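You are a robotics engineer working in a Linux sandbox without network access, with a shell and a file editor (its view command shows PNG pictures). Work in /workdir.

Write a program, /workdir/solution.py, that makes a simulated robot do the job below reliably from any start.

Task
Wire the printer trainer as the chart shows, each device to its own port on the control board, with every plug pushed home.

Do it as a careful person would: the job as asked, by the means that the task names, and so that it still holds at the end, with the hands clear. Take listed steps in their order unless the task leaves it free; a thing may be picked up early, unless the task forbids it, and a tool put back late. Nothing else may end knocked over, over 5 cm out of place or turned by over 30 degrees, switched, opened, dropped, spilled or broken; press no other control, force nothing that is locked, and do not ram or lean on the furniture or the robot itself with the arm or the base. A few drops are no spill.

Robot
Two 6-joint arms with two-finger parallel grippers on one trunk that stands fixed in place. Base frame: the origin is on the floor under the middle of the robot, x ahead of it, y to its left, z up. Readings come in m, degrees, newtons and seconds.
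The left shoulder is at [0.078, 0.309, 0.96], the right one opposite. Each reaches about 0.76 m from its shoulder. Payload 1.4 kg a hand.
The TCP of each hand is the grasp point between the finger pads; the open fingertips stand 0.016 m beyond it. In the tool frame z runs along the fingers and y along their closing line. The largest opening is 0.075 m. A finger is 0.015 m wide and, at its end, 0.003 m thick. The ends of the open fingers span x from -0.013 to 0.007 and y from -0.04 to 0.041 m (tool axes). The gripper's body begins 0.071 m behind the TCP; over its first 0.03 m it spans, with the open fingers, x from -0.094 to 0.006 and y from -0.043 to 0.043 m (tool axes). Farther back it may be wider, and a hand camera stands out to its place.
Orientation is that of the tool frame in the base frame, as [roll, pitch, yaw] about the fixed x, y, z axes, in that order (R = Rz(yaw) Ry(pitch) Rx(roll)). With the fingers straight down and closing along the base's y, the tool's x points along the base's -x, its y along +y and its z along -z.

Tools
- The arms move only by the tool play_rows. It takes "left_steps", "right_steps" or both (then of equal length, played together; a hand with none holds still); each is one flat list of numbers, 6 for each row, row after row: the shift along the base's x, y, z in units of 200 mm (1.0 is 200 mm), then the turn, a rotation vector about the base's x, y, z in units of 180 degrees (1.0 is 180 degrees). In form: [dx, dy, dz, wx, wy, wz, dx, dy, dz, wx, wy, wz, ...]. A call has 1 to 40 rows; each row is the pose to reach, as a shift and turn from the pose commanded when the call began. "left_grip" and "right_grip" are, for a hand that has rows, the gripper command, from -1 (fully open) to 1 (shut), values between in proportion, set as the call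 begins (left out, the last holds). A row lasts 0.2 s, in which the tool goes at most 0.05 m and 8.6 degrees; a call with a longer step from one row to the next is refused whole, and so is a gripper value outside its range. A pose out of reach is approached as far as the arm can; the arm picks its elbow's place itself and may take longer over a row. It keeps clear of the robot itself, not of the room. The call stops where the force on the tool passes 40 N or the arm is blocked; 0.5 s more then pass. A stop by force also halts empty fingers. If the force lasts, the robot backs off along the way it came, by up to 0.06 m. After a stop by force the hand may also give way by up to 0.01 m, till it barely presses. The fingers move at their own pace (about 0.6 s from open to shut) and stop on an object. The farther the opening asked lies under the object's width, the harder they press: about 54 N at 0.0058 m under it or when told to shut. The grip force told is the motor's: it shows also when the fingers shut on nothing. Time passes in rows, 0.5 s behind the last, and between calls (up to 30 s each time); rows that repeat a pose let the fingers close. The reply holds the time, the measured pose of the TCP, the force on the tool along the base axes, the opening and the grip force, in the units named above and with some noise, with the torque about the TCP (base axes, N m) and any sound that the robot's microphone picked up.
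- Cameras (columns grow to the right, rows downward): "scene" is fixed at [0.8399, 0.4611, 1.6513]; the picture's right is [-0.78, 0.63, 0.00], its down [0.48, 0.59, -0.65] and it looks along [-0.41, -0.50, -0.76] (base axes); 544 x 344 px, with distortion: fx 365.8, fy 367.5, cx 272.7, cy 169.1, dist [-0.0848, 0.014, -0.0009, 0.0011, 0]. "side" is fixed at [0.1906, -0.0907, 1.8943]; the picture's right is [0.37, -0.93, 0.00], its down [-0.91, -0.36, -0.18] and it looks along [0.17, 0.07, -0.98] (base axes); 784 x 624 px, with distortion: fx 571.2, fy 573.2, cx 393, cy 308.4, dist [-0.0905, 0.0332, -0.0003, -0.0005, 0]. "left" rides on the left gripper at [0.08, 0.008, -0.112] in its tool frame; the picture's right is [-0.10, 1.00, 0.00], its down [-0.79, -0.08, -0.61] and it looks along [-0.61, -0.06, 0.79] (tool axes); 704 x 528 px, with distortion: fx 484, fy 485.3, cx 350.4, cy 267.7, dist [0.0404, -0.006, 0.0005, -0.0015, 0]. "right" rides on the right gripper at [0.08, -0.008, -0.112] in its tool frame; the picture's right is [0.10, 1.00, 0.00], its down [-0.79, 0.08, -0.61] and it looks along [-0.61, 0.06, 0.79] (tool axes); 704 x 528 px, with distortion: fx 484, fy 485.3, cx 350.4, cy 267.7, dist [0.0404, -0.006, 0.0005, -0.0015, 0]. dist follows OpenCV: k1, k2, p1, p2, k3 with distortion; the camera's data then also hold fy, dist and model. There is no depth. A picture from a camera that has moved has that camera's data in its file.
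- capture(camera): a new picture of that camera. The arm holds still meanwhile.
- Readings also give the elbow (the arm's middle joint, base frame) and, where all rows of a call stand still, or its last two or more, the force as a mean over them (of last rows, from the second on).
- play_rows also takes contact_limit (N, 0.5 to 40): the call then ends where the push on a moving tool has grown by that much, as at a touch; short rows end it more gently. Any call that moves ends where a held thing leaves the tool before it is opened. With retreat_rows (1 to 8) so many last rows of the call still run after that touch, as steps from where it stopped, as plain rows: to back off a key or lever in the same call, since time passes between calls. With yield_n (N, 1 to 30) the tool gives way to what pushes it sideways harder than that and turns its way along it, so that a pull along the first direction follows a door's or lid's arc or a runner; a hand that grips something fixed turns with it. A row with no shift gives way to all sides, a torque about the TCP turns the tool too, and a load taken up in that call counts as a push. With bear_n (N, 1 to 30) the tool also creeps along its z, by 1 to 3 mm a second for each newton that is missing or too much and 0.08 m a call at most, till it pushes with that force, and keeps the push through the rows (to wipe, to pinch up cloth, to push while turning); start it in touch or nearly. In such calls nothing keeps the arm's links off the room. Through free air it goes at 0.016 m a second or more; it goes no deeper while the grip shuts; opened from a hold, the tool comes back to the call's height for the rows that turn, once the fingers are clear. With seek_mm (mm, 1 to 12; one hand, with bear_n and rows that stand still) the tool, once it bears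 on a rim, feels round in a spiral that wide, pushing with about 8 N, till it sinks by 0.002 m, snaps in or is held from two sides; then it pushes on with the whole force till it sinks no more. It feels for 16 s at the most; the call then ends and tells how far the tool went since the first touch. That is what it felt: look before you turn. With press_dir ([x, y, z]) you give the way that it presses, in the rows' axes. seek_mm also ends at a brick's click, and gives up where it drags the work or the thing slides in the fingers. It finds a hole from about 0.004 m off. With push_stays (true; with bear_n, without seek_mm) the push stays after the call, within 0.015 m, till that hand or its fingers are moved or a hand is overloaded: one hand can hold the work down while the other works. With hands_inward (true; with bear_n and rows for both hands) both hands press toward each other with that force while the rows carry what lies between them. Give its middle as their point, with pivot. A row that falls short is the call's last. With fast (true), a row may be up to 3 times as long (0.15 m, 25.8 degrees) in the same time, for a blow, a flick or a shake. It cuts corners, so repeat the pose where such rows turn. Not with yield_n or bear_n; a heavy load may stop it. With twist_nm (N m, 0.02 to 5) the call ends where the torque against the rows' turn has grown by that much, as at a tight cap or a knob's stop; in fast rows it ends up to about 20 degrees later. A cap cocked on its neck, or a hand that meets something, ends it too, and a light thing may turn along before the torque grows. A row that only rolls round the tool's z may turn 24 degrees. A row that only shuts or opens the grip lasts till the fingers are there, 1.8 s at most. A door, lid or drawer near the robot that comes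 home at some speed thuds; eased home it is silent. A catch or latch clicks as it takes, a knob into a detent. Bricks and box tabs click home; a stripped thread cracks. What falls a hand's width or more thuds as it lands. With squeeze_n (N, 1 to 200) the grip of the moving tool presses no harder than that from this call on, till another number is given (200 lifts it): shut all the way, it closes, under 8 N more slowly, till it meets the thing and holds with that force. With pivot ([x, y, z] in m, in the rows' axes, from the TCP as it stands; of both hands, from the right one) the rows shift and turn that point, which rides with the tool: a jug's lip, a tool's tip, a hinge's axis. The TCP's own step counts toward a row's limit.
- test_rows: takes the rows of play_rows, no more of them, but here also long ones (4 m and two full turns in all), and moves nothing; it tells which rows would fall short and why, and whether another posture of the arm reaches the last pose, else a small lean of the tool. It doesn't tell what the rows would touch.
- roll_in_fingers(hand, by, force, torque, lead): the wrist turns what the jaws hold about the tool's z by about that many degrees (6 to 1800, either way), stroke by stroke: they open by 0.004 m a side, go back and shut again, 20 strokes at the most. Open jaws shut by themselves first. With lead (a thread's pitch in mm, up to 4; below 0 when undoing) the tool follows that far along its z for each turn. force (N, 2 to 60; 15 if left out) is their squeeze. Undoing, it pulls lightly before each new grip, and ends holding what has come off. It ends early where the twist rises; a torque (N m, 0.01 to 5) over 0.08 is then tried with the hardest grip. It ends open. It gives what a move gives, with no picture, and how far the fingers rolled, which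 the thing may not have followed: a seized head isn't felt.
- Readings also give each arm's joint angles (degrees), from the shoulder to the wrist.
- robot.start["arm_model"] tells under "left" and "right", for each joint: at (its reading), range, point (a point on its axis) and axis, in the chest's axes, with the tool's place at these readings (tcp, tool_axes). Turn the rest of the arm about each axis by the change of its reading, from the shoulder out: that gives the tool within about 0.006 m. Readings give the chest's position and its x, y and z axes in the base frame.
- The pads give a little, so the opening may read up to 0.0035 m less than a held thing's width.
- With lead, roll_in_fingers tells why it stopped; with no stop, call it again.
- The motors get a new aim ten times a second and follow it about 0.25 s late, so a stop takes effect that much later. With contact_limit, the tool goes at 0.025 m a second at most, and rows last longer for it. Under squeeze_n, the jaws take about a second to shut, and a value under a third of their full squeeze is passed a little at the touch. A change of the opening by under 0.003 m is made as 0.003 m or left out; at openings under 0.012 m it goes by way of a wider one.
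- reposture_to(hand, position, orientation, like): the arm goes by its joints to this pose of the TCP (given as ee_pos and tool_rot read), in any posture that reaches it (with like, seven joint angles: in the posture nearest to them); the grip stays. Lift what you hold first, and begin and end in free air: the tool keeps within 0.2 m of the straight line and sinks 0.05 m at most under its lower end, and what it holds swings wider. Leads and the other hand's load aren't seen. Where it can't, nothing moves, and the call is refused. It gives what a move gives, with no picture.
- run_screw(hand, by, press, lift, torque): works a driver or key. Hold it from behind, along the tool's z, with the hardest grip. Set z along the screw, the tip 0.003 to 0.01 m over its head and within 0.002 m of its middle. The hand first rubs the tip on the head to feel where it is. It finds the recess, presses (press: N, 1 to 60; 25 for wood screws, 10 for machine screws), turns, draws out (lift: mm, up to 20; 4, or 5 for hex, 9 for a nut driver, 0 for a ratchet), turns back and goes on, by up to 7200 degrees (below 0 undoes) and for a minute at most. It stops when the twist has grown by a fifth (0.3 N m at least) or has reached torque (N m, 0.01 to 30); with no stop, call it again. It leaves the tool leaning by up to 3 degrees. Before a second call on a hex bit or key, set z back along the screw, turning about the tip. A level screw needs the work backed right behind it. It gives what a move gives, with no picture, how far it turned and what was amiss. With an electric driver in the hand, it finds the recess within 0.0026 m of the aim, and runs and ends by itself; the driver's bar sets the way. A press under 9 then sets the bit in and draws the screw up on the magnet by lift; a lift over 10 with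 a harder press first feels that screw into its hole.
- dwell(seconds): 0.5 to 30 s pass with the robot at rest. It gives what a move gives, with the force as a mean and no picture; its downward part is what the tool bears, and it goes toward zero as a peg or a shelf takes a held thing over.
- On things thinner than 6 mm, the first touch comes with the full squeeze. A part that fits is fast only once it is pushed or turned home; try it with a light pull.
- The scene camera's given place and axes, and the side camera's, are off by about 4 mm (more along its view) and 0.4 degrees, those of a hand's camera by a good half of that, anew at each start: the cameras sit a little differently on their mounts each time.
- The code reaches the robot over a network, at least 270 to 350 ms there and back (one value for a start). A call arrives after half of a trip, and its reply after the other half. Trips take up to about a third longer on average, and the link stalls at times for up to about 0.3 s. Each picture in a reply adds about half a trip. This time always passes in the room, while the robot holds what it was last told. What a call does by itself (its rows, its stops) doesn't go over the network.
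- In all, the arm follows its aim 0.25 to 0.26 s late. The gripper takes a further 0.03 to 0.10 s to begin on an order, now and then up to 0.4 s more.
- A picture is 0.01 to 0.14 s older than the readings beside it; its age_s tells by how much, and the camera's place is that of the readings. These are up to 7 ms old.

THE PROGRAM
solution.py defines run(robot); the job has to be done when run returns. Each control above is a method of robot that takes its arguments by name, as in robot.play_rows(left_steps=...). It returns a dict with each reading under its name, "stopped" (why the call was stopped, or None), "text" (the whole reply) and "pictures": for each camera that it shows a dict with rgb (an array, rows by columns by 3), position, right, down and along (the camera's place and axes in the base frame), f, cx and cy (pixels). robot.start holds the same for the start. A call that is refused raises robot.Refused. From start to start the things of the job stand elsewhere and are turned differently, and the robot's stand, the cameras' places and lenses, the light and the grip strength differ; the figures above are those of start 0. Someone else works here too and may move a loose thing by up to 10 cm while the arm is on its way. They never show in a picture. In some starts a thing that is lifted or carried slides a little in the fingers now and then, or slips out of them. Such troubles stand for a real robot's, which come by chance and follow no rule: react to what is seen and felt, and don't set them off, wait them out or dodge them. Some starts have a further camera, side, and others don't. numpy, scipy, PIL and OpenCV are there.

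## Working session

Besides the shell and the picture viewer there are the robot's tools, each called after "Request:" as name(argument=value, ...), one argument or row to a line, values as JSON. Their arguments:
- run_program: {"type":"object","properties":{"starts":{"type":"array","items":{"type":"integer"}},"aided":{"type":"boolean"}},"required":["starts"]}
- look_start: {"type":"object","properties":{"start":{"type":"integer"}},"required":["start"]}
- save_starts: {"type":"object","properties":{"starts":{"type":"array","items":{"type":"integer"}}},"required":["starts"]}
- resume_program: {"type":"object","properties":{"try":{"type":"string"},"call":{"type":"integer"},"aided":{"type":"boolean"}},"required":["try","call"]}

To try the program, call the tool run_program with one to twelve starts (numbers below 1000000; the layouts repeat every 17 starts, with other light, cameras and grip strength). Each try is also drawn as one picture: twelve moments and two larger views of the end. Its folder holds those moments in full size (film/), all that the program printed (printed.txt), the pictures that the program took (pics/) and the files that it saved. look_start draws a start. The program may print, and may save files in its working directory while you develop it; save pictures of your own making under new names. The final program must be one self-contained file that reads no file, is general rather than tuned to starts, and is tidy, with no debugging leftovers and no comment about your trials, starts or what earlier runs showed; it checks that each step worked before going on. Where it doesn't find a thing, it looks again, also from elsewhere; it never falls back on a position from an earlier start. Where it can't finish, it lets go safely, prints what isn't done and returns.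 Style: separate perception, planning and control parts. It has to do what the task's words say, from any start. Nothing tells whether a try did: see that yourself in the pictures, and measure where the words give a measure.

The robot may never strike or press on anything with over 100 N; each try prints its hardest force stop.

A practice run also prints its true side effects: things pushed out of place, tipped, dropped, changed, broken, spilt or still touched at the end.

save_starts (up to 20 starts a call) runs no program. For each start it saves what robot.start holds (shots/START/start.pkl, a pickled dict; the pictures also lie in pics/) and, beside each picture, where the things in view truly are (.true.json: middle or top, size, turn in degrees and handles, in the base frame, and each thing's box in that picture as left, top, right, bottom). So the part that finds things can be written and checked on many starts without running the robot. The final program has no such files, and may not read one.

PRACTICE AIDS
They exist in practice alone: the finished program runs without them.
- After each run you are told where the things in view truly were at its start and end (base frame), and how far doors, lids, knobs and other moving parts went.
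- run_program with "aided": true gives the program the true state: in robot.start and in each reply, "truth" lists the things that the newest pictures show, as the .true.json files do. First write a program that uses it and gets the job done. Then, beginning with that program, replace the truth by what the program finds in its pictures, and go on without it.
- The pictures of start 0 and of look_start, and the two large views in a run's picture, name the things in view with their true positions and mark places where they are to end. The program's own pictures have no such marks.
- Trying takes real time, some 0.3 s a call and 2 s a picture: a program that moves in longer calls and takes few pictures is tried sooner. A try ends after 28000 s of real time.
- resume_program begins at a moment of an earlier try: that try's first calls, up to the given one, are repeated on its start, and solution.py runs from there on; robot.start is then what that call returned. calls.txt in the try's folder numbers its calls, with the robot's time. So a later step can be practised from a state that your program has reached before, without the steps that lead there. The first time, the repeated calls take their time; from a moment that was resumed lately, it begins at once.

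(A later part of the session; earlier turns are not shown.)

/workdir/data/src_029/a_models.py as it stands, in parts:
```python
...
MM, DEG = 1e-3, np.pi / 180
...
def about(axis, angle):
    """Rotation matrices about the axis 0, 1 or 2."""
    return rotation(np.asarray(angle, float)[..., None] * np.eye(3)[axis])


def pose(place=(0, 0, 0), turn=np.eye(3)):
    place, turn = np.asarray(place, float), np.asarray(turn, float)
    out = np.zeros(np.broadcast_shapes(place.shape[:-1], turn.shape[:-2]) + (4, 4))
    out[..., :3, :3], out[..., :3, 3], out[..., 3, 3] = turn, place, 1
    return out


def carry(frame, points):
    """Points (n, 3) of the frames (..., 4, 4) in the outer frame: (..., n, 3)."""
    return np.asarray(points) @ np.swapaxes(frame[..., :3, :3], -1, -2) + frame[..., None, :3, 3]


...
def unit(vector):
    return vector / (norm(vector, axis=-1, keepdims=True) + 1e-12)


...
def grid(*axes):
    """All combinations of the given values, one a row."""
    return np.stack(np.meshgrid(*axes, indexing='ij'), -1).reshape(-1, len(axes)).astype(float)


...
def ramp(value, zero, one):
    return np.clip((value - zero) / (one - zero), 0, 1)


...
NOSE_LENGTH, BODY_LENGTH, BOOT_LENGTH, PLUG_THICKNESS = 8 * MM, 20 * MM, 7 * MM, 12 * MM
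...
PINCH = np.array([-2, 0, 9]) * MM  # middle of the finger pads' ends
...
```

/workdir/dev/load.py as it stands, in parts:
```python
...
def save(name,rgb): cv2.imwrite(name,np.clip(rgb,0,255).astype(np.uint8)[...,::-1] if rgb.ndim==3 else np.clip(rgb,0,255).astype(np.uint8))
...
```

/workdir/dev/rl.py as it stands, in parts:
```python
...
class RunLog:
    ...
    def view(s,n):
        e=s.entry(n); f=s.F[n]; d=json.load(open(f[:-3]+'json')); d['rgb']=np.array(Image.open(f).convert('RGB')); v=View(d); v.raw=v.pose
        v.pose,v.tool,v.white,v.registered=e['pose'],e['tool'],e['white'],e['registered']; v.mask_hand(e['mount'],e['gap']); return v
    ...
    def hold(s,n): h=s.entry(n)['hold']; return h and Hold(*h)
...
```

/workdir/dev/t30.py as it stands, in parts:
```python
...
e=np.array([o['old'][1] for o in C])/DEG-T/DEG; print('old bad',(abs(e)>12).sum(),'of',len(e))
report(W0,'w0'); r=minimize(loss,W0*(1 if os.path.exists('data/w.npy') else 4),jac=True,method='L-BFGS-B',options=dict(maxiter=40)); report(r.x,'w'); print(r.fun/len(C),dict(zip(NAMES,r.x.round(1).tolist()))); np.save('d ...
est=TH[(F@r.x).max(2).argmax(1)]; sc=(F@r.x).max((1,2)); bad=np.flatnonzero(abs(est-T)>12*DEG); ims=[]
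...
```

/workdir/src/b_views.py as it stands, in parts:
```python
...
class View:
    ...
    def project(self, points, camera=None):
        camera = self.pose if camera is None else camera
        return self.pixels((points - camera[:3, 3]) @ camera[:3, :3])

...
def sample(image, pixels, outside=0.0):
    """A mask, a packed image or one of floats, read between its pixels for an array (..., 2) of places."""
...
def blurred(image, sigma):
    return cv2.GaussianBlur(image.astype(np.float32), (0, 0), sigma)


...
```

View /workdir/pics/m1.png

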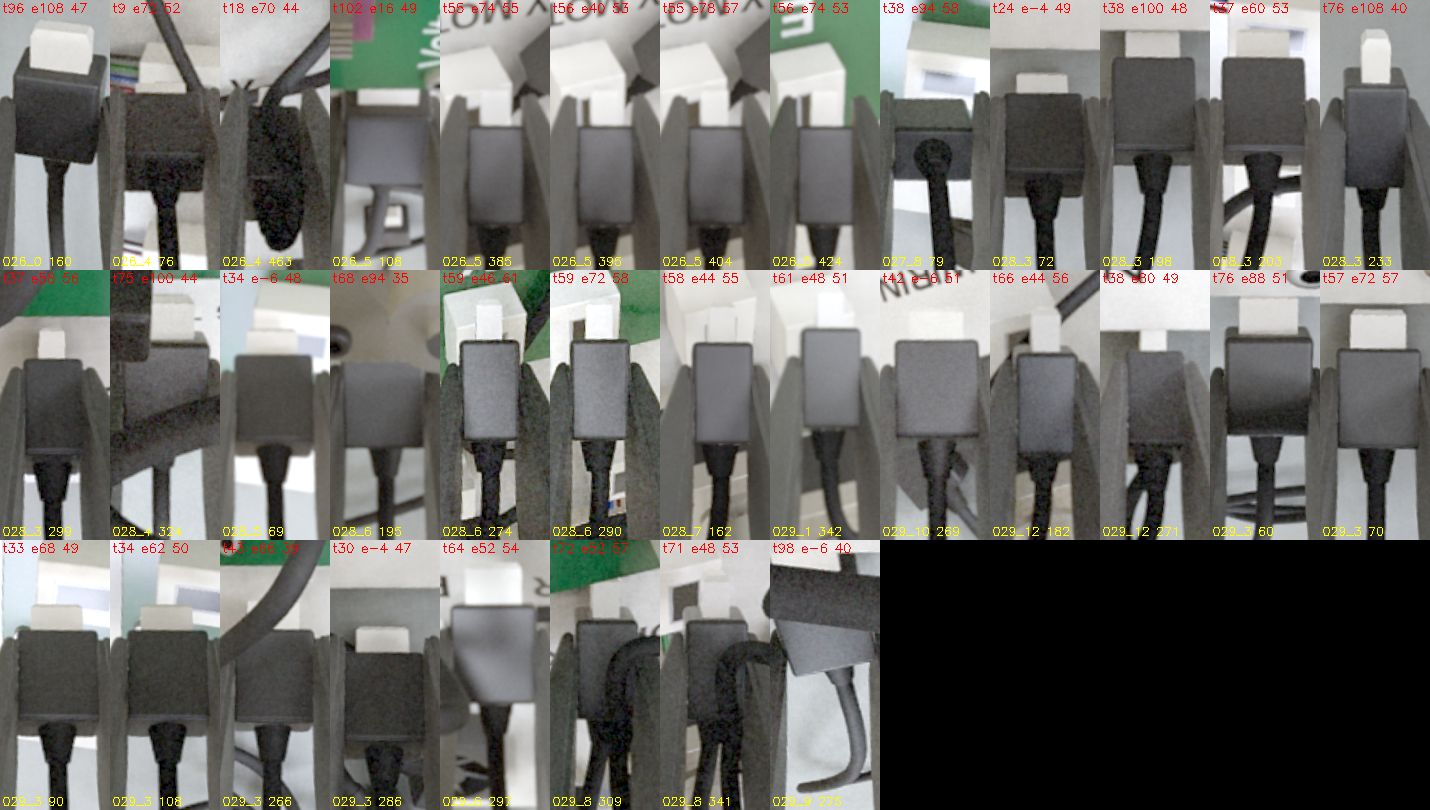

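```bash
cd /workdir; sed -i 's/^est=TH.*/if len(sys.argv)>1: sys.exit()\n&/' dev/t30.py; sed -i "s/; np.save('data\/w.npy',r.x)//" dev/t30.py; for p in "DIL=-.2*MM" "DIL=.2*MM" "CHAM=.4*MM" "CHAM=1.4*MM" "RAD=.6*MM" "RAD=1.6*MM" "SOFT=.025" "SOFT=.006" "FLOOR=.15"; do echo $p; python3 dev/t30.py "$p" | tail -2 | cut -c1-260; done
```

```text
DIL=-.2*MM
w 0-40 n185 med -2.0 p90 6 bad 4 | 40-70 n111 med -0.2 p90 10 bad 9 | 70-110 n203 med 0.2 p90 4 bad 4 | s0-40 n8 med -1.8 p90 17 bad 2 | s40-70 n60 med -2.2 p90 15 bad 9 | s70-110 n57 med -0.6 p90 3 bad 4
0.6551124753517928 {'tip': 5.1, 'bound': 10.4, 'front': 8.2, 'rear': 6.6, 'nf': 5.5, 'showf': 0.0, 'nr': 12.3, 'showr': -5.0, 'nr0': 4.2, 'Rtop': -3.7, 'Rfront': -4.8, 'Rrear': -13.1, 'Rnose': -7.8, 'Snose': 3.9, 'Sfront': -3.8, 'Srear': 1.9, 'Wnose': 2.8, 'Wb
DIL=.2*MM
w 0-40 n185 med -1.6 p90 30 bad 28 | 40-70 n111 med -0.5 p90 15 bad 20 | 70-110 n203 med -1.4 p90 4 bad 6 | s0-40 n8 med -2.6 p90 31 bad 3 | s40-70 n60 med 0.5 p90 17 bad 9 | s70-110 n57 med -2.2 p90 6 bad 4
0.8767776665575244 {'tip': 6.1, 'bound': 13.9, 'front': 4.8, 'rear': -0.3, 'nf': 3.8, 'showf': 2.1, 'nr': 3.3, 'showr': 5.5, 'nr0': 9.7, 'Rtop': 4.8, 'Rfront': 5.4, 'Rrear': -8.7, 'Rnose': -19.0, 'Snose': 4.3, 'Sfront': -0.9, 'Srear': 2.6, 'Wnose': 15.4, 'Wbou
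CHAM=.4*MM
w 0-40 n185 med -2.9 p90 8 bad 11 | 40-70 n111 med -0.6 p90 9 bad 8 | 70-110 n203 med -1.1 p90 4 bad 5 | s0-40 n8 med -1.8 p90 45 bad 3 | s40-70 n60 med -1.0 p90 14 bad 10 | s70-110 n57 med -1.3 p90 4 bad 3
0.7743633998455395 {'tip': 5.6, 'bound': 14.4, 'front': 7.8, 'rear': 2.9, 'nf': 3.0, 'showf': 2.4, 'nr': 7.2, 'showr': 2.9, 'nr0': 9.2, 'Rtop': 2.1, 'Rfront': -1.3, 'Rrear': -13.4, 'Rnose': -12.9, 'Snose': 5.6, 'Sfront': -3.6, 'Srear': 2.4, 'Wnose': 9.8, 'Wbou
CHAM=1.4*MM
w 0-40 n185 med -2.1 p90 6 bad 9 | 40-70 n111 med 0.3 p90 8 bad 5 | 70-110 n203 med -1.0 p90 4 bad 3 | s0-40 n8 med -1.8 p90 45 bad 3 | s40-70 n60 med 0.5 p90 13 bad 8 | s70-110 n57 med -1.2 p90 6 bad 3
0.6865774651958436 {'tip': 7.1, 'bound': 13.1, 'front': 7.4, 'rear': 3.4, 'nf': 1.4, 'showf': 3.6, 'nr': 7.6, 'showr': 3.1, 'nr0': 10.2, 'Rtop': 1.0, 'Rfront': -2.6, 'Rrear': -11.1, 'Rnose': -17.4, 'Snose': 5.6, 'Sfront': -3.0, 'Srear': 2.0, 'Wnose': 10.5, 'Wb
RAD=.6*MM
w 0-40 n185 med -2.2 p90 6 bad 11 | 40-70 n111 med -0.2 p90 10 bad 9 | 70-110 n203 med -1.4 p90 4 bad 5 | s0-40 n8 med -2.8 p90 31 bad 2 | s40-70 n60 med 0.4 p90 16 bad 8 | s70-110 n57 med -1.4 p90 4 bad 3
0.7505706492759816 {'tip': 7.1, 'bound': 14.8, 'front': 5.8, 'rear': 1.7, 'nf': 6.1, 'showf': 0.5, 'nr': 9.1, 'showr': 0.8, 'nr0': 9.0, 'Rtop': -1.0, 'Rfront': -2.7, 'Rrear': -7.5, 'Rnose': -14.7, 'Snose': 4.7, 'Sfront': -0.7, 'Srear': 0.9, 'Wnose': 11.6, 'Wbo
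RAD=1.6*MM
w 0-40 n185 med -3.3 p90 7 bad 9 | 40-70 n111 med 0.2 p90 9 bad 6 | 70-110 n203 med -0.4 p90 4 bad 4 | s0-40 n8 med -1.5 p90 18 bad 1 | s40-70 n60 med 0.2 p90 14 bad 8 | s70-110 n57 med -0.8 p90 3 bad 3
0.7407091805327335 {'tip': 5.4, 'bound': 12.0, 'front': 7.9, 'rear': 5.9, 'nf': -0.6, 'showf': 4.7, 'nr': 5.6, 'showr': 1.2, 'nr0': 5.6, 'Rtop': 2.4, 'Rfront': -2.2, 'Rrear': -15.9, 'Rnose': -13.1, 'Snose': 5.1, 'Sfront': -4.3, 'Srear': 1.6, 'Wnose': 3.4, 'Wbo
SOFT=.025
w 0-40 n185 med -2.9 p90 8 bad 9 | 40-70 n111 med -0.2 p90 9 bad 8 | 70-110 n203 med -1.2 p90 4 bad 7 | s0-40 n8 med -2.6 p90 30 bad 2 | s40-70 n60 med 0.5 p90 14 bad 10 | s70-110 n57 med -1.0 p90 4 bad 2
0.740726698857034 {'tip': 8.1, 'bound': 15.9, 'front': 8.5, 'rear': 3.2, 'nf': 4.6, 'showf': 1.5, 'nr': 9.2, 'showr': 1.5, 'nr0': 10.5, 'Rtop': -1.9, 'Rfront': -0.6, 'Rrear': -8.4, 'Rnose': -14.1, 'Snose': 6.5, 'Sfront': -3.4, 'Srear': 2.8, 'Wnose': 10.3, 'Wbo
SOFT=.006
w 0-40 n185 med -2.4 p90 7 bad 8 | 40-70 n111 med -0.2 p90 8 bad 5 | 70-110 n203 med -0.9 p90 3 bad 3 | s0-40 n8 med -1.8 p90 44 bad 3 | s40-70 n60 med 0.2 p90 13 bad 8 | s70-110 n57 med -1.5 p90 4 bad 3
0.7105016562397669 {'tip': 5.9, 'bound': 12.5, 'front': 7.3, 'rear': 3.2, 'nf': 0.9, 'showf': 4.5, 'nr': 6.0, 'showr': 4.8, 'nr0': 9.6, 'Rtop': 2.2, 'Rfront': -1.9, 'Rrear': -12.4, 'Rnose': -15.9, 'Snose': 4.9, 'Sfront': -3.3, 'Srear': 1.9, 'Wnose': 9.9, 'Wbou
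FLOOR=.15
w 0-40 n185 med -3.0 p90 7 bad 11 | 40-70 n111 med -0.2 p90 8 bad 6 | 70-110 n203 med -1.1 p90 4 bad 5 | s0-40 n8 med -3.2 p90 24 bad 2 | s40-70 n60 med 0.3 p90 16 bad 13 | s70-110 n57 med -1.0 p90 4 bad 2
0.7551324600788988 {'tip': 7.4, 'bound': 13.9, 'front': 9.4, 'rear': 5.2, 'nf': 0.4, 'showf': 3.8, 'nr': 9.9, 'showr': -1.1, 'nr0': 8.1, 'Rtop': -3.1, 'Rfront': -1.0, 'Rrear': -9.5, 'Rnose': -11.4, 'Snose': 6.6, 'Sfront': -4.1, 'Srear': 1.1, 'Wnose': 9.1, 'Wbo
```

```bash
cd /workdir; cat > dev/prof.py <<'E'
class HeldPicture:
    """The picture of a held plug, squared up to the fingers: its rows follow each other from tail to nose."""
    STEP, REACH = 0.2 * MM, np.array([40, 14]) * MM
    ROUNDING, CHAMFER, MARGIN = 1.1 * MM, 1.4 * MM, 1.2 * MM

    def __init__(self, view, white):
        self.eye = carry(inv(view.tool), [view.pose[:3, 3]])[0]
        self.ray = unit((PINCH - self.eye) * [1, 0, 1])
        self.axes = np.array([np.cross([0, 1, 0], self.ray), [0, 1, 0]])
        rows, columns = (np.arange(-reach, reach, self.STEP) for reach in self.REACH)
        pixels = view.project(carry(view.tool, PINCH + grid(rows, columns) @ self.axes)).reshape(len(rows), -1, 2)
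        image = np.log(sample((view.rgb / white).astype(np.float32), pixels) + np.float32(0.06))
        down = np.gradient(cv2.GaussianBlur(image, (0, 0), 3, sigmaY=1.2), axis=0)
        aside = np.gradient(cv2.GaussianBlur(image, (0, 0), 1.2, sigmaY=6), axis=1)
        self.edge, self.side, self.rise = (np.log1p(100 * step) / 3 for step in (
            norm(down, axis=-1), norm(aside, axis=-1), np.maximum(down.max(-1), 0)))
        self.unrest = np.cumsum(self.edge - 0.15, 0) / 50
        self.pale = ramp(blurred(image.min(-1), 2), -1.2, -0.6)

    def features(self, hold, frames):
        (deep, wide), (thick, slim) = (box(hold.colour)[1, :2][::-1 if hold.sideways else 1] for box in (body_box, nose_box))
        r, c, m = self.ROUNDING, self.CHAMFER, self.MARGIN
        # Seen from the side: the corners of the body and of the nose's end, the near ones first, and the nose's root.
        corner = np.r_[grid([deep - r, r - deep], [0], [-r, r - BODY_LENGTH]),
                       grid([thick - c, c - thick], [0], [NOSE_LENGTH - c]), [[thick, 0, 0]]]
        local = np.swapaxes(carry(frames @ pose(turn=about(2, -hold.sideways * np.pi / 2)), corner) - self.eye, 0, 1)
        scale = (PINCH - self.eye) @ self.ray / (local @ self.ray)
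        rows, middles = local @ self.axes[0] * scale, local[..., 1] * scale + self.eye[1]

        def at(image, row, near, offsets):
            columns = middles[near, :, None] + scale[near, :, None] * offsets
            places = np.stack([columns, row[:, None] + 0 * columns], -1)
            return sample(image, (places + self.REACH[::-1]) / self.STEP).mean(1)

        def unrest(upper, lower, *where):
            return (at(self.unrest, upper - m, *where) - at(self.unrest, lower + m, *where)) * (upper - lower > 2 * m)

        both = np.array([-1, 1])
        spine, shoulders = both * (slim - 2 * MM), both * (wide + max(slim, 3.6 * MM)) / 2
        r += DIL
        tip, root = np.maximum(rows[4], rows[5]) + c, np.maximum(rows[0] + r, rows[6])
        front, rear = np.maximum(rows[0], rows[2]) + r, np.minimum(rows[1], rows[3]) - r
        brow, heel = rows[0] + 0.8 * r, rows[1] - 0.8 * r
        faced, backed = ramp(front - brow, 1 * MM, 2.5 * MM), ramp(heel - rear, 1 * MM, 2.5 * MM)
        return np.stack([at(self.edge, tip, 4, spine), at(self.rise, root, 0, spine), at(self.edge, front, 0, shoulders), at(self.edge, rear, 3, shoulders),
            at(self.edge, heel, 1, spine), backed * (at(self.edge, heel, 1, shoulders) - B), faced * (at(self.edge, brow, 0, np.r_[spine, shoulders]) - B),
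            unrest(brow, heel, 0, np.r_[spine, shoulders]), unrest(front, brow, 2, shoulders), unrest(heel, rear, 3, shoulders), unrest(tip, root, 6, spine),
            at(self.side, (tip + root) / 2, 6, both * slim), at(self.pale, (tip + root) / 2, 6, spine), at(self.pale, rear + m, 3, shoulders),faced,backed], -1)
NAMES='tip root front rear heel heelS brow Rtop Rfront Rrear Rnose Snose Wnose Wrear faced backed'.split()
DIL,B=-.3*MM,.1
E
python3 -c "
import numpy as np; np.save('data/w.npy',np.array([5,10,8,6,5,6,5,-4,-5,-12,-9,4,4,-10,0,0.]))"
for p in "DIL=-.2*MM" "DIL=-.3*MM" "DIL=-.4*MM"; do echo $p; python3 dev/t30.py "$p" | tail -3 | cut -c1-300; done
```

```text
DIL=-.2*MM
w0 0-40 n185 med -1.8 p90 6 bad 6 | 40-70 n111 med -1.5 p90 8 bad 6 | 70-110 n203 med 0.0 p90 4 bad 7 | s0-40 n8 med -1.8 p90 10 bad 1 | s40-70 n60 med -3.8 p90 16 bad 16 | s70-110 n57 med -0.6 p90 4 bad 4
w 0-40 n185 med -1.6 p90 5 bad 6 | 40-70 n111 med 0.7 p90 8 bad 7 | 70-110 n203 med -0.2 p90 4 bad 4 | s0-40 n8 med -1.8 p90 19 bad 2 | s40-70 n60 med -1.0 p90 14 bad 8 | s70-110 n57 med -0.6 p90 4 bad 3
0.6124422416964099 {'tip': 6.0, 'root': 11.9, 'front': 8.3, 'rear': 5.7, 'heel': 6.7, 'heelS': 3.4, 'brow': 4.8, 'Rtop': -2.6, 'Rfront': -4.6, 'Rrear': -12.4, 'Rnose': -9.1, 'Snose': 4.3, 'Wnose': 2.3, 'Wrear': -12.3, 'faced': 0.9, 'backed': -2.1}
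DIL=-.3*MM
w0 0-40 n185 med -1.2 p90 5 bad 3 | 40-70 n111 med -1.4 p90 8 bad 7 | 70-110 n203 med 0.1 p90 4 bad 6 | s0-40 n8 med -0.6 p90 3 bad 0 | s40-70 n60 med -3.7 p90 16 bad 13 | s70-110 n57 med 0.2 p90 3 bad 4
w 0-40 n185 med -1.2 p90 5 bad 5 | 40-70 n111 med 0.5 p90 9 bad 7 | 70-110 n203 med 0.4 p90 4 bad 4 | s0-40 n8 med -0.6 p90 8 bad 1 | s40-70 n60 med -0.7 p90 15 bad 11 | s70-110 n57 med 0.2 p90 4 bad 3
0.6047291870769518 {'tip': 5.8, 'root': 10.2, 'front': 8.2, 'rear': 6.2, 'heel': 5.5, 'heelS': 7.5, 'brow': 8.2, 'Rtop': -4.7, 'Rfront': -4.3, 'Rrear': -13.2, 'Rnose': -7.4, 'Snose': 3.9, 'Wnose': 1.8, 'Wrear': -10.5, 'faced': -1.8, 'backed': -4.8}
DIL=-.4*MM
w0 0-40 n185 med -0.8 p90 5 bad 4 | 40-70 n111 med -1.4 p90 9 bad 8 | 70-110 n203 med 0.3 p90 4 bad 6 | s0-40 n8 med -1.6 p90 3 bad 0 | s40-70 n60 med -2.3 p90 17 bad 16 | s70-110 n57 med 0.4 p90 8 bad 6
w 0-40 n185 med -0.9 p90 5 bad 5 | 40-70 n111 med 0.2 p90 9 bad 7 | 70-110 n203 med 0.6 p90 4 bad 4 | s0-40 n8 med -1.6 p90 8 bad 1 | s40-70 n60 med 1.7 p90 14 bad 11 | s70-110 n57 med 0.5 p90 3 bad 2
0.6237035709007335 {'tip': 5.7, 'root': 8.7, 'front': 7.7, 'rear': 5.9, 'heel': 4.8, 'heelS': 10.2, 'brow': 9.4, 'Rtop': -5.9, 'Rfront': -3.7, 'Rrear': -13.4, 'Rnose': -6.3, 'Snose': 3.5, 'Wnose': 2.3, 'Wrear': -6.8, 'faced': -2.7, 'backed': -6.1}
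```

```bash
cd /workdir; wc -l src/*.py; ls dev data | head -120
```

```text
   408 src/a_models.py
   276 src/b_views.py
   405 src/c_plugs.py
    84 src/d_cables.py
   448 src/e_planning.py
   227 src/f_control.py
   542 src/g_task.py
  2390 total
data:
holds_026.pkl
holds_027.pkl
holds_028.pkl
holds_029.pkl
reg.pkl
s10.pkl
s11.pkl
s12.pkl
s4.pkl
s5.pkl
s6.pkl
s7.pkl
s8.pkl
s9.pkl
src_026
src_027
src_028
src_029
w.npy

dev:
base.py
bot2.py
cam.py
crop.py
dbg.py
e1.py
e10.py
e11.py
e12.py
e13.py
e2.py
e3.py
e4.py
e5.py
e6.py
e7.py
e8.py
e9.py
ed.py
hc.py
hook.py
kin.py
lg.sh
load.py
mk.sh
mk2.sh
mk3.sh
mkhold.py
mkx.sh
mont.py
piv.py
prof.py
rig.py
rl.py
sum.py
t1.py
t10.py
t11.py
t12.py
t13.py
t14.py
t15.py
t16.py
t17.py
t18.py
t19.py
t2.py
t20.py
t21.py
t22.py
t23.py
t24.py
t25.py
t26.py
t27.py
t28.py
t29.py
t3.py
t30.py
t4.py
t5.py
t6.py
t7.py
t8.py
t9.py
t_body.py
t_body2.py
t_reg.py
track.py
trainers.pkl
util.py
x1.py
x2.py
x_body.py
x_common.py
```

```bash
cd /workdir; cat src/a_models.py
```

```text
"""Wires the printer trainer: every lead joins a device to its own port, as the chart shows.

Each plug is picked up as it lies, tipped in the fingers against an edge of the trainer until it
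points along them, and pushed into its socket until it snaps.

Parts: models, perception, planning, control, task.  Lengths are in m, angles in rad.  Unless said
otherwise, poses are in the trainer's frame: origin on the table under the middle of its plate, x away
from the robot, y to the left, z up.
"""
import copy
import itertools
from contextlib import suppress
from dataclasses import dataclass, replace

import cv2
import numpy as np
from numpy.linalg import inv, norm
from scipy.spatial.distance import cdist
from scipy.spatial.transform import Rotation

MM, DEG = 1e-3, np.pi / 180
UP = np.array([0.0, 0.0, 1.0])


class Setback(Exception):
    """A step did not come off as planned."""


# ======================================================================================== MODELS
# ---------------------------------------------------------------------------------------- geometry

def rotation(vector):
    """Rotation matrices of rotation vectors (..., 3)."""
    vector = np.asarray(vector, float)
    return Rotation.from_rotvec(vector.reshape(-1, 3)).as_matrix().reshape(vector.shape + (3,))


def about(axis, angle):
    """Rotation matrices about the axis 0, 1 or 2."""
    return rotation(np.asarray(angle, float)[..., None] * np.eye(3)[axis])


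def pose(place=(0, 0, 0), turn=np.eye(3)):
    place, turn = np.asarray(place, float), np.asarray(turn, float)
    out = np.zeros(np.broadcast_shapes(place.shape[:-1], turn.shape[:-2]) + (4, 4))
    out[..., :3, :3], out[..., :3, 3], out[..., 3, 3] = turn, place, 1
    return out


def carry(frame, points):
    """Points (n, 3) of the frames (..., 4, 4) in the outer frame: (..., n, 3)."""
    return np.asarray(points) @ np.swapaxes(frame[..., :3, :3], -1, -2) + frame[..., None, :3, 3]


def shifted(frame, by):
    return pose(frame[..., :3, 3] + by, frame[..., :3, :3])


def nudged(frame, step):
    """The frame shifted by step[:3] and turned about its own origin by step[3:]."""
    return pose(frame[..., :3, 3] + step[..., :3], rotation(step[..., 3:]) @ frame[..., :3, :3])


def offset(frame, start):
    """The step that nudges start to frame."""
    turn = frame[..., :3, :3] @ np.swapaxes(start[..., :3, :3], -1, -2)
    vector = Rotation.from_matrix(turn.reshape(-1, 3, 3)).as_rotvec().reshape(turn.shape[:-1])
    return np.concatenate([frame[..., :3, 3] - start[..., :3, 3], vector], -1)


def unit(vector):
    return vector / (norm(vector, axis=-1, keepdims=True) + 1e-12)


def squared_up(matrix):
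    left, _, right = np.linalg.svd(matrix)
    return left @ right


def grid(*axes):
    """All combinations of the given values, one a row."""
    return np.stack(np.meshgrid(*axes, indexing='ij'), -1).reshape(-1, len(axes)).astype(float)


def corners(low, high):
    return grid(*zip(low, high))


def within(points, box, margin=0.0):
    """Whether points are over a box, at least the margin from its sides."""
    return ((points[..., :2] > box[0, :2] + margin) & (points[..., :2] < box[1, :2] - margin)).all(-1)


def level(direction):
    """Level unit vectors toward these directions."""
    return np.stack([np.cos(direction), np.sin(direction), 0 * direction], -1)


def bearing(vector):
    return np.arctan2(vector[..., 1], vector[..., 0])


def ramp(value, zero, one):
    return np.clip((value - zero) / (one - zero), 0, 1)


# ---------------------------------------------------------------------------------------- trainer

TABLE_HEIGHT = 0.74
TABLE = np.array([[-220, -570, -30], [420, 570, 0]]) * MM
PLATE = np.array([[-135, -200, 0], [135, 200, 12]]) * MM
BOARD = np.array([[-125.1, -150, 12], [-35.05, 150, 22.1]]) * MM
PORTS = ['X', 'Y', 'Z', 'E', 'STOP', 'FAN', 'HEAT']
DEVICES = ['Z MOTOR', 'FAN', 'X MOTOR', 'EXTRUDER', 'HEATER', 'Y MOTOR', 'END STOP']
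CHART = [('X', 'X MOTOR', 'black'), ('Y', 'Y MOTOR', 'black'), ('Z', 'Z MOTOR', 'black'),
         ('E', 'EXTRUDER', 'black'), ('STOP', 'END STOP', 'yellow'), ('FAN', 'FAN', 'blue'),
         ('HEAT', 'HEATER', 'red')]
WIDER = {'black': 4.05 * MM, 'yellow': 0, 'blue': 0, 'red': 0}  # four pins against two


@dataclass(eq=False)
class Socket:
    name: str
    colour: str
    mouth: np.ndarray
    filled: bool = False

    def hole(self):
        return np.array([4.25 * MM + WIDER[self.colour] / 2, 3.15 * MM])

    def shell(self):
        return np.array([8.85 * MM + WIDER[self.colour] / 2, 8.1 * MM])


def make_connections():
    """The (port, device socket) pair of each line of the chart."""
    return [(Socket('port ' + port, colour, np.array([-56.1, 120 - 40 * PORTS.index(port), 34.75]) * MM),
             Socket(device, colour, np.array([22.95, 165 - 55 * DEVICES.index(device), 28.8]) * MM))
            for port, device, colour in CHART]


def fixtures(sockets):
    """The trainer's solid parts: (box, the colour of lead that it could be taken for)."""
    def part(near, far, y, half, top, colour=None):
        return np.array([[near, y - half, 12], [far, y + half, top]]) * MM, colour

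    parts = [(PLATE, None), (BOARD, None)]
    for socket in sockets:
        (x, y, top), (long, short) = socket.mouth / MM, socket.shell() / MM
        parts.append(part(x - long, x + long, y, short, top))
        if socket.name.startswith('port'):
            parts.append(part(-108, -92, y, 8, 31 if socket.colour == 'black' else 25, 'black'))
        elif socket.colour == 'black':
            parts += [part(60, 102.5, y, 21, 47, 'black'), part(75, 87, y, 6, 62)]
        else:
            parts += {'blue': [part(61, 102, y, 20, 23, 'black')], 'red': [part(61, 90, y, 15, 34, 'black')],
                      'yellow': [part(61, 86, y, 16, 14, 'red'), part(71, 83, y, 12, 26, 'black')]}[socket.colour]
    return parts


# ---------------------------------------------------------------------------------------- leads
# A plug's frame lies in the front face of its body: z along the nose, y along its width.

NOSE_LENGTH, BODY_LENGTH, BOOT_LENGTH, PLUG_THICKNESS = 8 * MM, 20 * MM, 7 * MM, 12 * MM
CABLE_LENGTH, CABLE_RADIUS = 0.33, 2 * MM
BOOT_BOX = np.array([[-3, -3, -27], [3, 3, -20]]) * MM
COLOURS = list(WIDER)


def plug_width(colour):
    return 13 * MM + WIDER[colour]


def body_box(colour):
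    half = np.array([PLUG_THICKNESS, plug_width(colour)]) / 2
    return np.array([[*-half, -BODY_LENGTH], [*half, 0]])


def nose_box(colour):
    half = np.array([6 * MM, 8 * MM + WIDER[colour]]) / 2
    return np.array([[*-half, 0], [*half, NOSE_LENGTH]])


def plug_turn(direction, dip=0.0, roll=0.0):
    """Axes of a plug whose nose points toward the direction, and down by the dip."""
    return about(2, direction) @ about(1, np.pi / 2 + np.asarray(dip)) @ about(2, np.pi + np.asarray(roll))


def plug_middle(frame):
    return frame[..., :3, 3] - frame[..., :3, 2] * BODY_LENGTH / 2


def plug_tail(frame):
    return frame[..., :3, 3] - frame[..., :3, 2] * (BODY_LENGTH + BOOT_LENGTH)


def seated(socket, heading=np.pi / 2):
    """Pose of a plug that is home; it fits at headings of plus and minus a right angle."""
    return pose(socket.mouth, hand_turn(heading, 0.0))


# ---------------------------------------------------------------------------------------- chart
# The chart is a tent card.  Its frame lies in the middle of its lower edge: y to the left, z up the face.

CHART_SIZE, CHART_SLOPE = np.array([420, 300]) * MM, 60 * DEG
CHART_BARS, CHART_BAR_ENDS = {'red': 30 * MM, 'blue': 63 * MM, 'yellow': 96 * MM}, np.array([-65, 117]) * MM
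BEHIND_TRAINER = np.array([[170, -330, 0], [450, 300, 270]]) * MM  # kept out of until the chart is found


def chart_frame(place):
    """Frames for places (..., 3): x, y and yaw."""
    return pose(place * [1, 1, 0], about(2, place[..., 2]) @ about(1, np.pi / 2 - CHART_SLOPE))


def chart_slices(frame, count=20):
    """Level slices through the tent, each given by its corners."""
    half, length = CHART_SIZE[0] / 2 + 8 * MM, CHART_SIZE[1]
    back = unit(frame[:3, 2] * [1, 1, 0]) * length * np.cos(CHART_SLOPE)
    steps = np.linspace(0, length, count + 1)
    faces = [carry(frame, grid([0], [-half, half], steps[i:i + 2])) for i in range(count)]
    return [np.r_[face, face + back] for face in faces]


# ---------------------------------------------------------------------------------------- scene

@dataclass(eq=False)
class Plug:
    """A loose plug as last seen."""
    colour: str
    frame: np.ndarray
    quality: float = 0.0

    def middle(self):
        return plug_middle(self.frame)

    def solid(self):
        return carry(self.frame, np.r_[corners(*body_box(self.colour)), corners(*nose_box(self.colour))])


@dataclass
class Hold:
    """A plug in the fingers: the middle of its body in the tool frame, and its angle from the fingers.

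    The angle is positive with the nose toward the camera's side.
    """
    colour: str
    middle: np.ndarray
    angle: float
    sideways: bool = False  # held by its wide faces
    gauged: bool = False  # its distance from the camera is known well

    def middles(self, steps):
        return SWIVEL + about(1, steps[..., 3]) @ (self.middle - SWIVEL) + steps[..., :3]

    def frame(self, steps=np.zeros(4)):
        """The plug's pose in the tool frame, after it has slid by steps[:3] and swivelled by steps[3]."""
        turn = about(1, self.angle + steps[..., 3]) @ about(2, self.sideways * np.pi / 2)
        return pose(self.middles(steps), turn) @ pose([0, 0, BODY_LENGTH / 2])

    def moved(self, step):
        return Hold(self.colour, self.middles(step), self.angle + step[3], self.sideways)

    def turned(self, angle):
        return self.moved(np.array([0, 0, 0, angle - self.angle]))

    def tip(self):
        return carry(self.frame(), [[0, 0, NOSE_LENGTH]])[0]

    def width(self):
        return PLUG_THICKNESS if self.sideways else plug_width(self.colour)


class Scene:
    """What is known of the table."""

    def __init__(self):
        self.connections = make_connections()
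        self.sockets = [socket for pair in self.connections for socket in pair]
        self.chart = None
        self.loose = []

    def solids(self):
        """What stands on the trainer: (corners, the colour of lead that it could be taken for)."""
        solids = [(corners(*box), colour) for box, colour in fixtures(self.sockets)]
        for socket in self.sockets:
            if socket.filled:
                solids += [(carry(seated(socket), corners(*body_box(socket.colour))), socket.colour),
                           (carry(seated(socket), corners(*BOOT_BOX)), 'black')]
        return solids

    def relief(self, plugs=()):
        chart = [corners(*BEHIND_TRAINER)] if self.chart is None else chart_slices(self.chart)
        return Relief([solid for solid, _ in self.solids()] + chart + [plug.solid() for plug in plugs])


class Relief:
    """Heights over the table, as a map."""
    STEP, LOW, SHAPE = 2 * MM, np.array([-0.5, -0.8]), (500, 800)

    def __init__(self, solids):
        self.map = np.zeros(self.SHAPE, np.float32)
        for solid in sorted(solids, key=lambda points: points[:, 2].max()):
            cells = np.round((solid[:, :2] - self.LOW) / self.STEP).astype(np.int32)
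            cv2.fillConvexPoly(self.map, cv2.convexHull(np.ascontiguousarray(cells[:, ::-1])), float(solid[:, 2].max()))
        self.widened = {0: self.map}

    def clearance(self, points, margin=0):
        """How far points are above whatever lies within the margin around them."""
        cells = round(margin / self.STEP)
        if cells not in self.widened:
            self.widened[cells] = cv2.dilate(self.map, cv2.getStructuringElement(cv2.MORPH_ELLIPSE, (2 * cells + 1,) * 2))
        index = np.clip((points[..., :2] - self.LOW) / self.STEP + 0.5, 0, np.array(self.SHAPE) - 1).astype(int)
        return points[..., 2] - self.widened[cells][index[..., 0], index[..., 1]]


# ---------------------------------------------------------------------------------------- robot

JOINTS = [0, 1, 3, 4, 5, 6]
FINGERS_DOWN = np.diag([-1.0, 1.0, -1.0])
# Sections of a finger: tool z, its thickness there, and the tool x of its sloping edge.
FINGER = np.array([[16, 3, -9], [0, 5.5, -22], [-14, 9, -35], [-48, 23, -70], [-71, 25, -94]]) * MM
FINGER_EDGE = 6 * MM
PAD_GIVE = 1.1 * MM  # of both pads together, at full squeeze
PINCH = np.array([-2, 0, 9]) * MM  # middle of the finger pads' ends
SWIVEL = np.array([-8, 0, 7]) * MM  # a lightly held plug turns about this point


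def hand_turn(heading, lean, roll=0.0):
    """Tool axes with the camera looking toward the heading; a positive lean raises the camera's side."""
    return about(2, heading) @ about(0, roll) @ FINGERS_DOWN @ about(1, lean)


def finger_sections(gap, side):
    """Corners (sections, 4, 3) of one finger in the tool frame."""
    return np.array([[[x, side * (gap / 2 + y), z] for x in (FINGER_EDGE, back) for y in (0, thick)]
                     for z, thick, back in FINGER])


class Kinematics:
    """Closed-form kinematics of one arm in the base frame, for arrays of postures (..., 6)."""

    def __init__(self, start, hand):
        model = start['arm_model'][hand]
        points, axes = np.array(model['point'])[JOINTS], np.array(model['axis'])[JOINTS]
        tool_axes = np.array(model['tool_axes'])
        across = unit(np.cross(points[3] - points[2], points[1] - points[2]))
        # The two arms count some joints the opposite way; postures here count alike for both.
        self.signs = np.sign((axes * [UP, across, across, across, np.cross(across, tool_axes[2]),
                                      tool_axes[2]]).sum(1))
        at = self.posture(model['at'])
        self.limits = np.sort([self.posture(ends) for ends in np.array(model['range']).T], 0)
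        chest = pose(start['chest position'], squared_up(np.array(start['chest axes']).T))
        self.base = chest @ pose(points[0])
        wrist = points[4] + axes[4] * ((points[5] - points[4]) @ axes[4])
        flat = (np.array([*points[1:4], wrist]) - points[0]) @ about(2, at[0])
        flat = flat[:, 0] + 1j * flat[:, 2]
        self.shoulder = flat[0]
        self.links = np.diff(flat) * np.exp(1j * np.cumsum(at[1:4]))
        self.tool = tool_axes @ (model['tcp'] - wrist)

    def posture(self, readings):
        middle = np.array([0, 0, 0, 0, np.pi / 2, 0])
        return middle + self.signs * (np.radians(readings)[JOINTS] - middle)

    def readings(self, q):
        middle = np.array([0, 0, 0, 0, np.pi / 2, 0])
        return np.insert(np.degrees(middle + self.signs * (q - middle)), 2, 0)

    def skeleton(self, q):
        """Shoulder, elbow, end of the forearm and wrist: (..., 4, 3)."""
        steps = self.links * np.exp(-1j * np.cumsum(q[..., 1:4], -1))
        flat = self.shoulder + np.concatenate([0 * steps[..., :1], np.cumsum(steps, -1)], -1)
        points = np.stack([flat.real * np.cos(q[..., :1]), flat.real * np.sin(q[..., :1]), flat.imag], -1)
        return points @ self.base[:3, :3].T + self.base[:3, 3]

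    def forward(self, q):
        turn = (self.base[:3, :3] @ about(2, q[..., 0]) @ about(1, q[..., 1:4].sum(-1) - np.pi)
                @ about(0, np.pi / 2 - q[..., 4]) @ about(2, -q[..., 5]) @ FINGERS_DOWN)
        return pose(self.skeleton(q)[..., 3, :] + turn @ self.tool, turn)

    def inverse(self, tool):
        """Postures for tool poses; NaN where the arm is too short.  Joint limits are not looked at."""
        tool = inv(self.base) @ tool
        wrist = tool[..., :3, 3] - tool[..., :3, :3] @ self.tool
        swing = np.arctan2(wrist[..., 1], wrist[..., 0])
        m = about(2, -swing) @ tool[..., :3, :3] @ FINGERS_DOWN
        pitch = np.pi + np.arctan2(m[..., 0, 2], m[..., 2, 2])
        span = (norm(wrist[..., :2], axis=-1) + 1j * wrist[..., 2] - self.shoulder
                - self.links[2] * np.exp(-1j * pitch))
        upper, fore = self.links[:2]
        cosine = (abs(span) ** 2 - abs(upper) ** 2 - abs(fore) ** 2) / (2 * abs(upper * fore))
        elbow = np.arccos(np.where(abs(cosine) < 1, cosine, np.nan)) + np.angle(fore / upper)
        shoulder = np.angle(upper + fore * np.exp(-1j * elbow)) - np.angle(span)
        return np.stack([swing, shoulder, elbow, pitch - shoulder - elbow,
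                         np.pi / 2 + np.arcsin(np.clip(m[..., 1, 2], -1, 1)),
                         -np.arctan2(m[..., 1, 0], m[..., 1, 1])], -1)

    def jacobian(self, q, point=(0, 0, 0)):
        """Motion (..., 6, joints) of a point of the tool frame."""
        frames = self.forward(q[..., None, :] + np.eye(7, 6, -1) * 1e-6) @ pose(point)
        return np.swapaxes(offset(frames[..., 1:, :, :], frames[..., :1, :, :]), -1, -2) / 1e-6

    def weight_torque(self, q):
        postures = q[..., None, :] + np.eye(7, 6, -1) * 1e-6
        heights = self.skeleton(postures)[..., 2]
        hand = (self.forward(postures) @ [-0.044, 0, -0.11, 1])[..., 2]
        energy = 9.81 * ((heights[..., 1:] + heights[..., :-1]) / 2 @ [1.47, 0.98, 0.47] + hand)
        return (energy[..., :1] - energy[..., 1:]) / 1e-6
```

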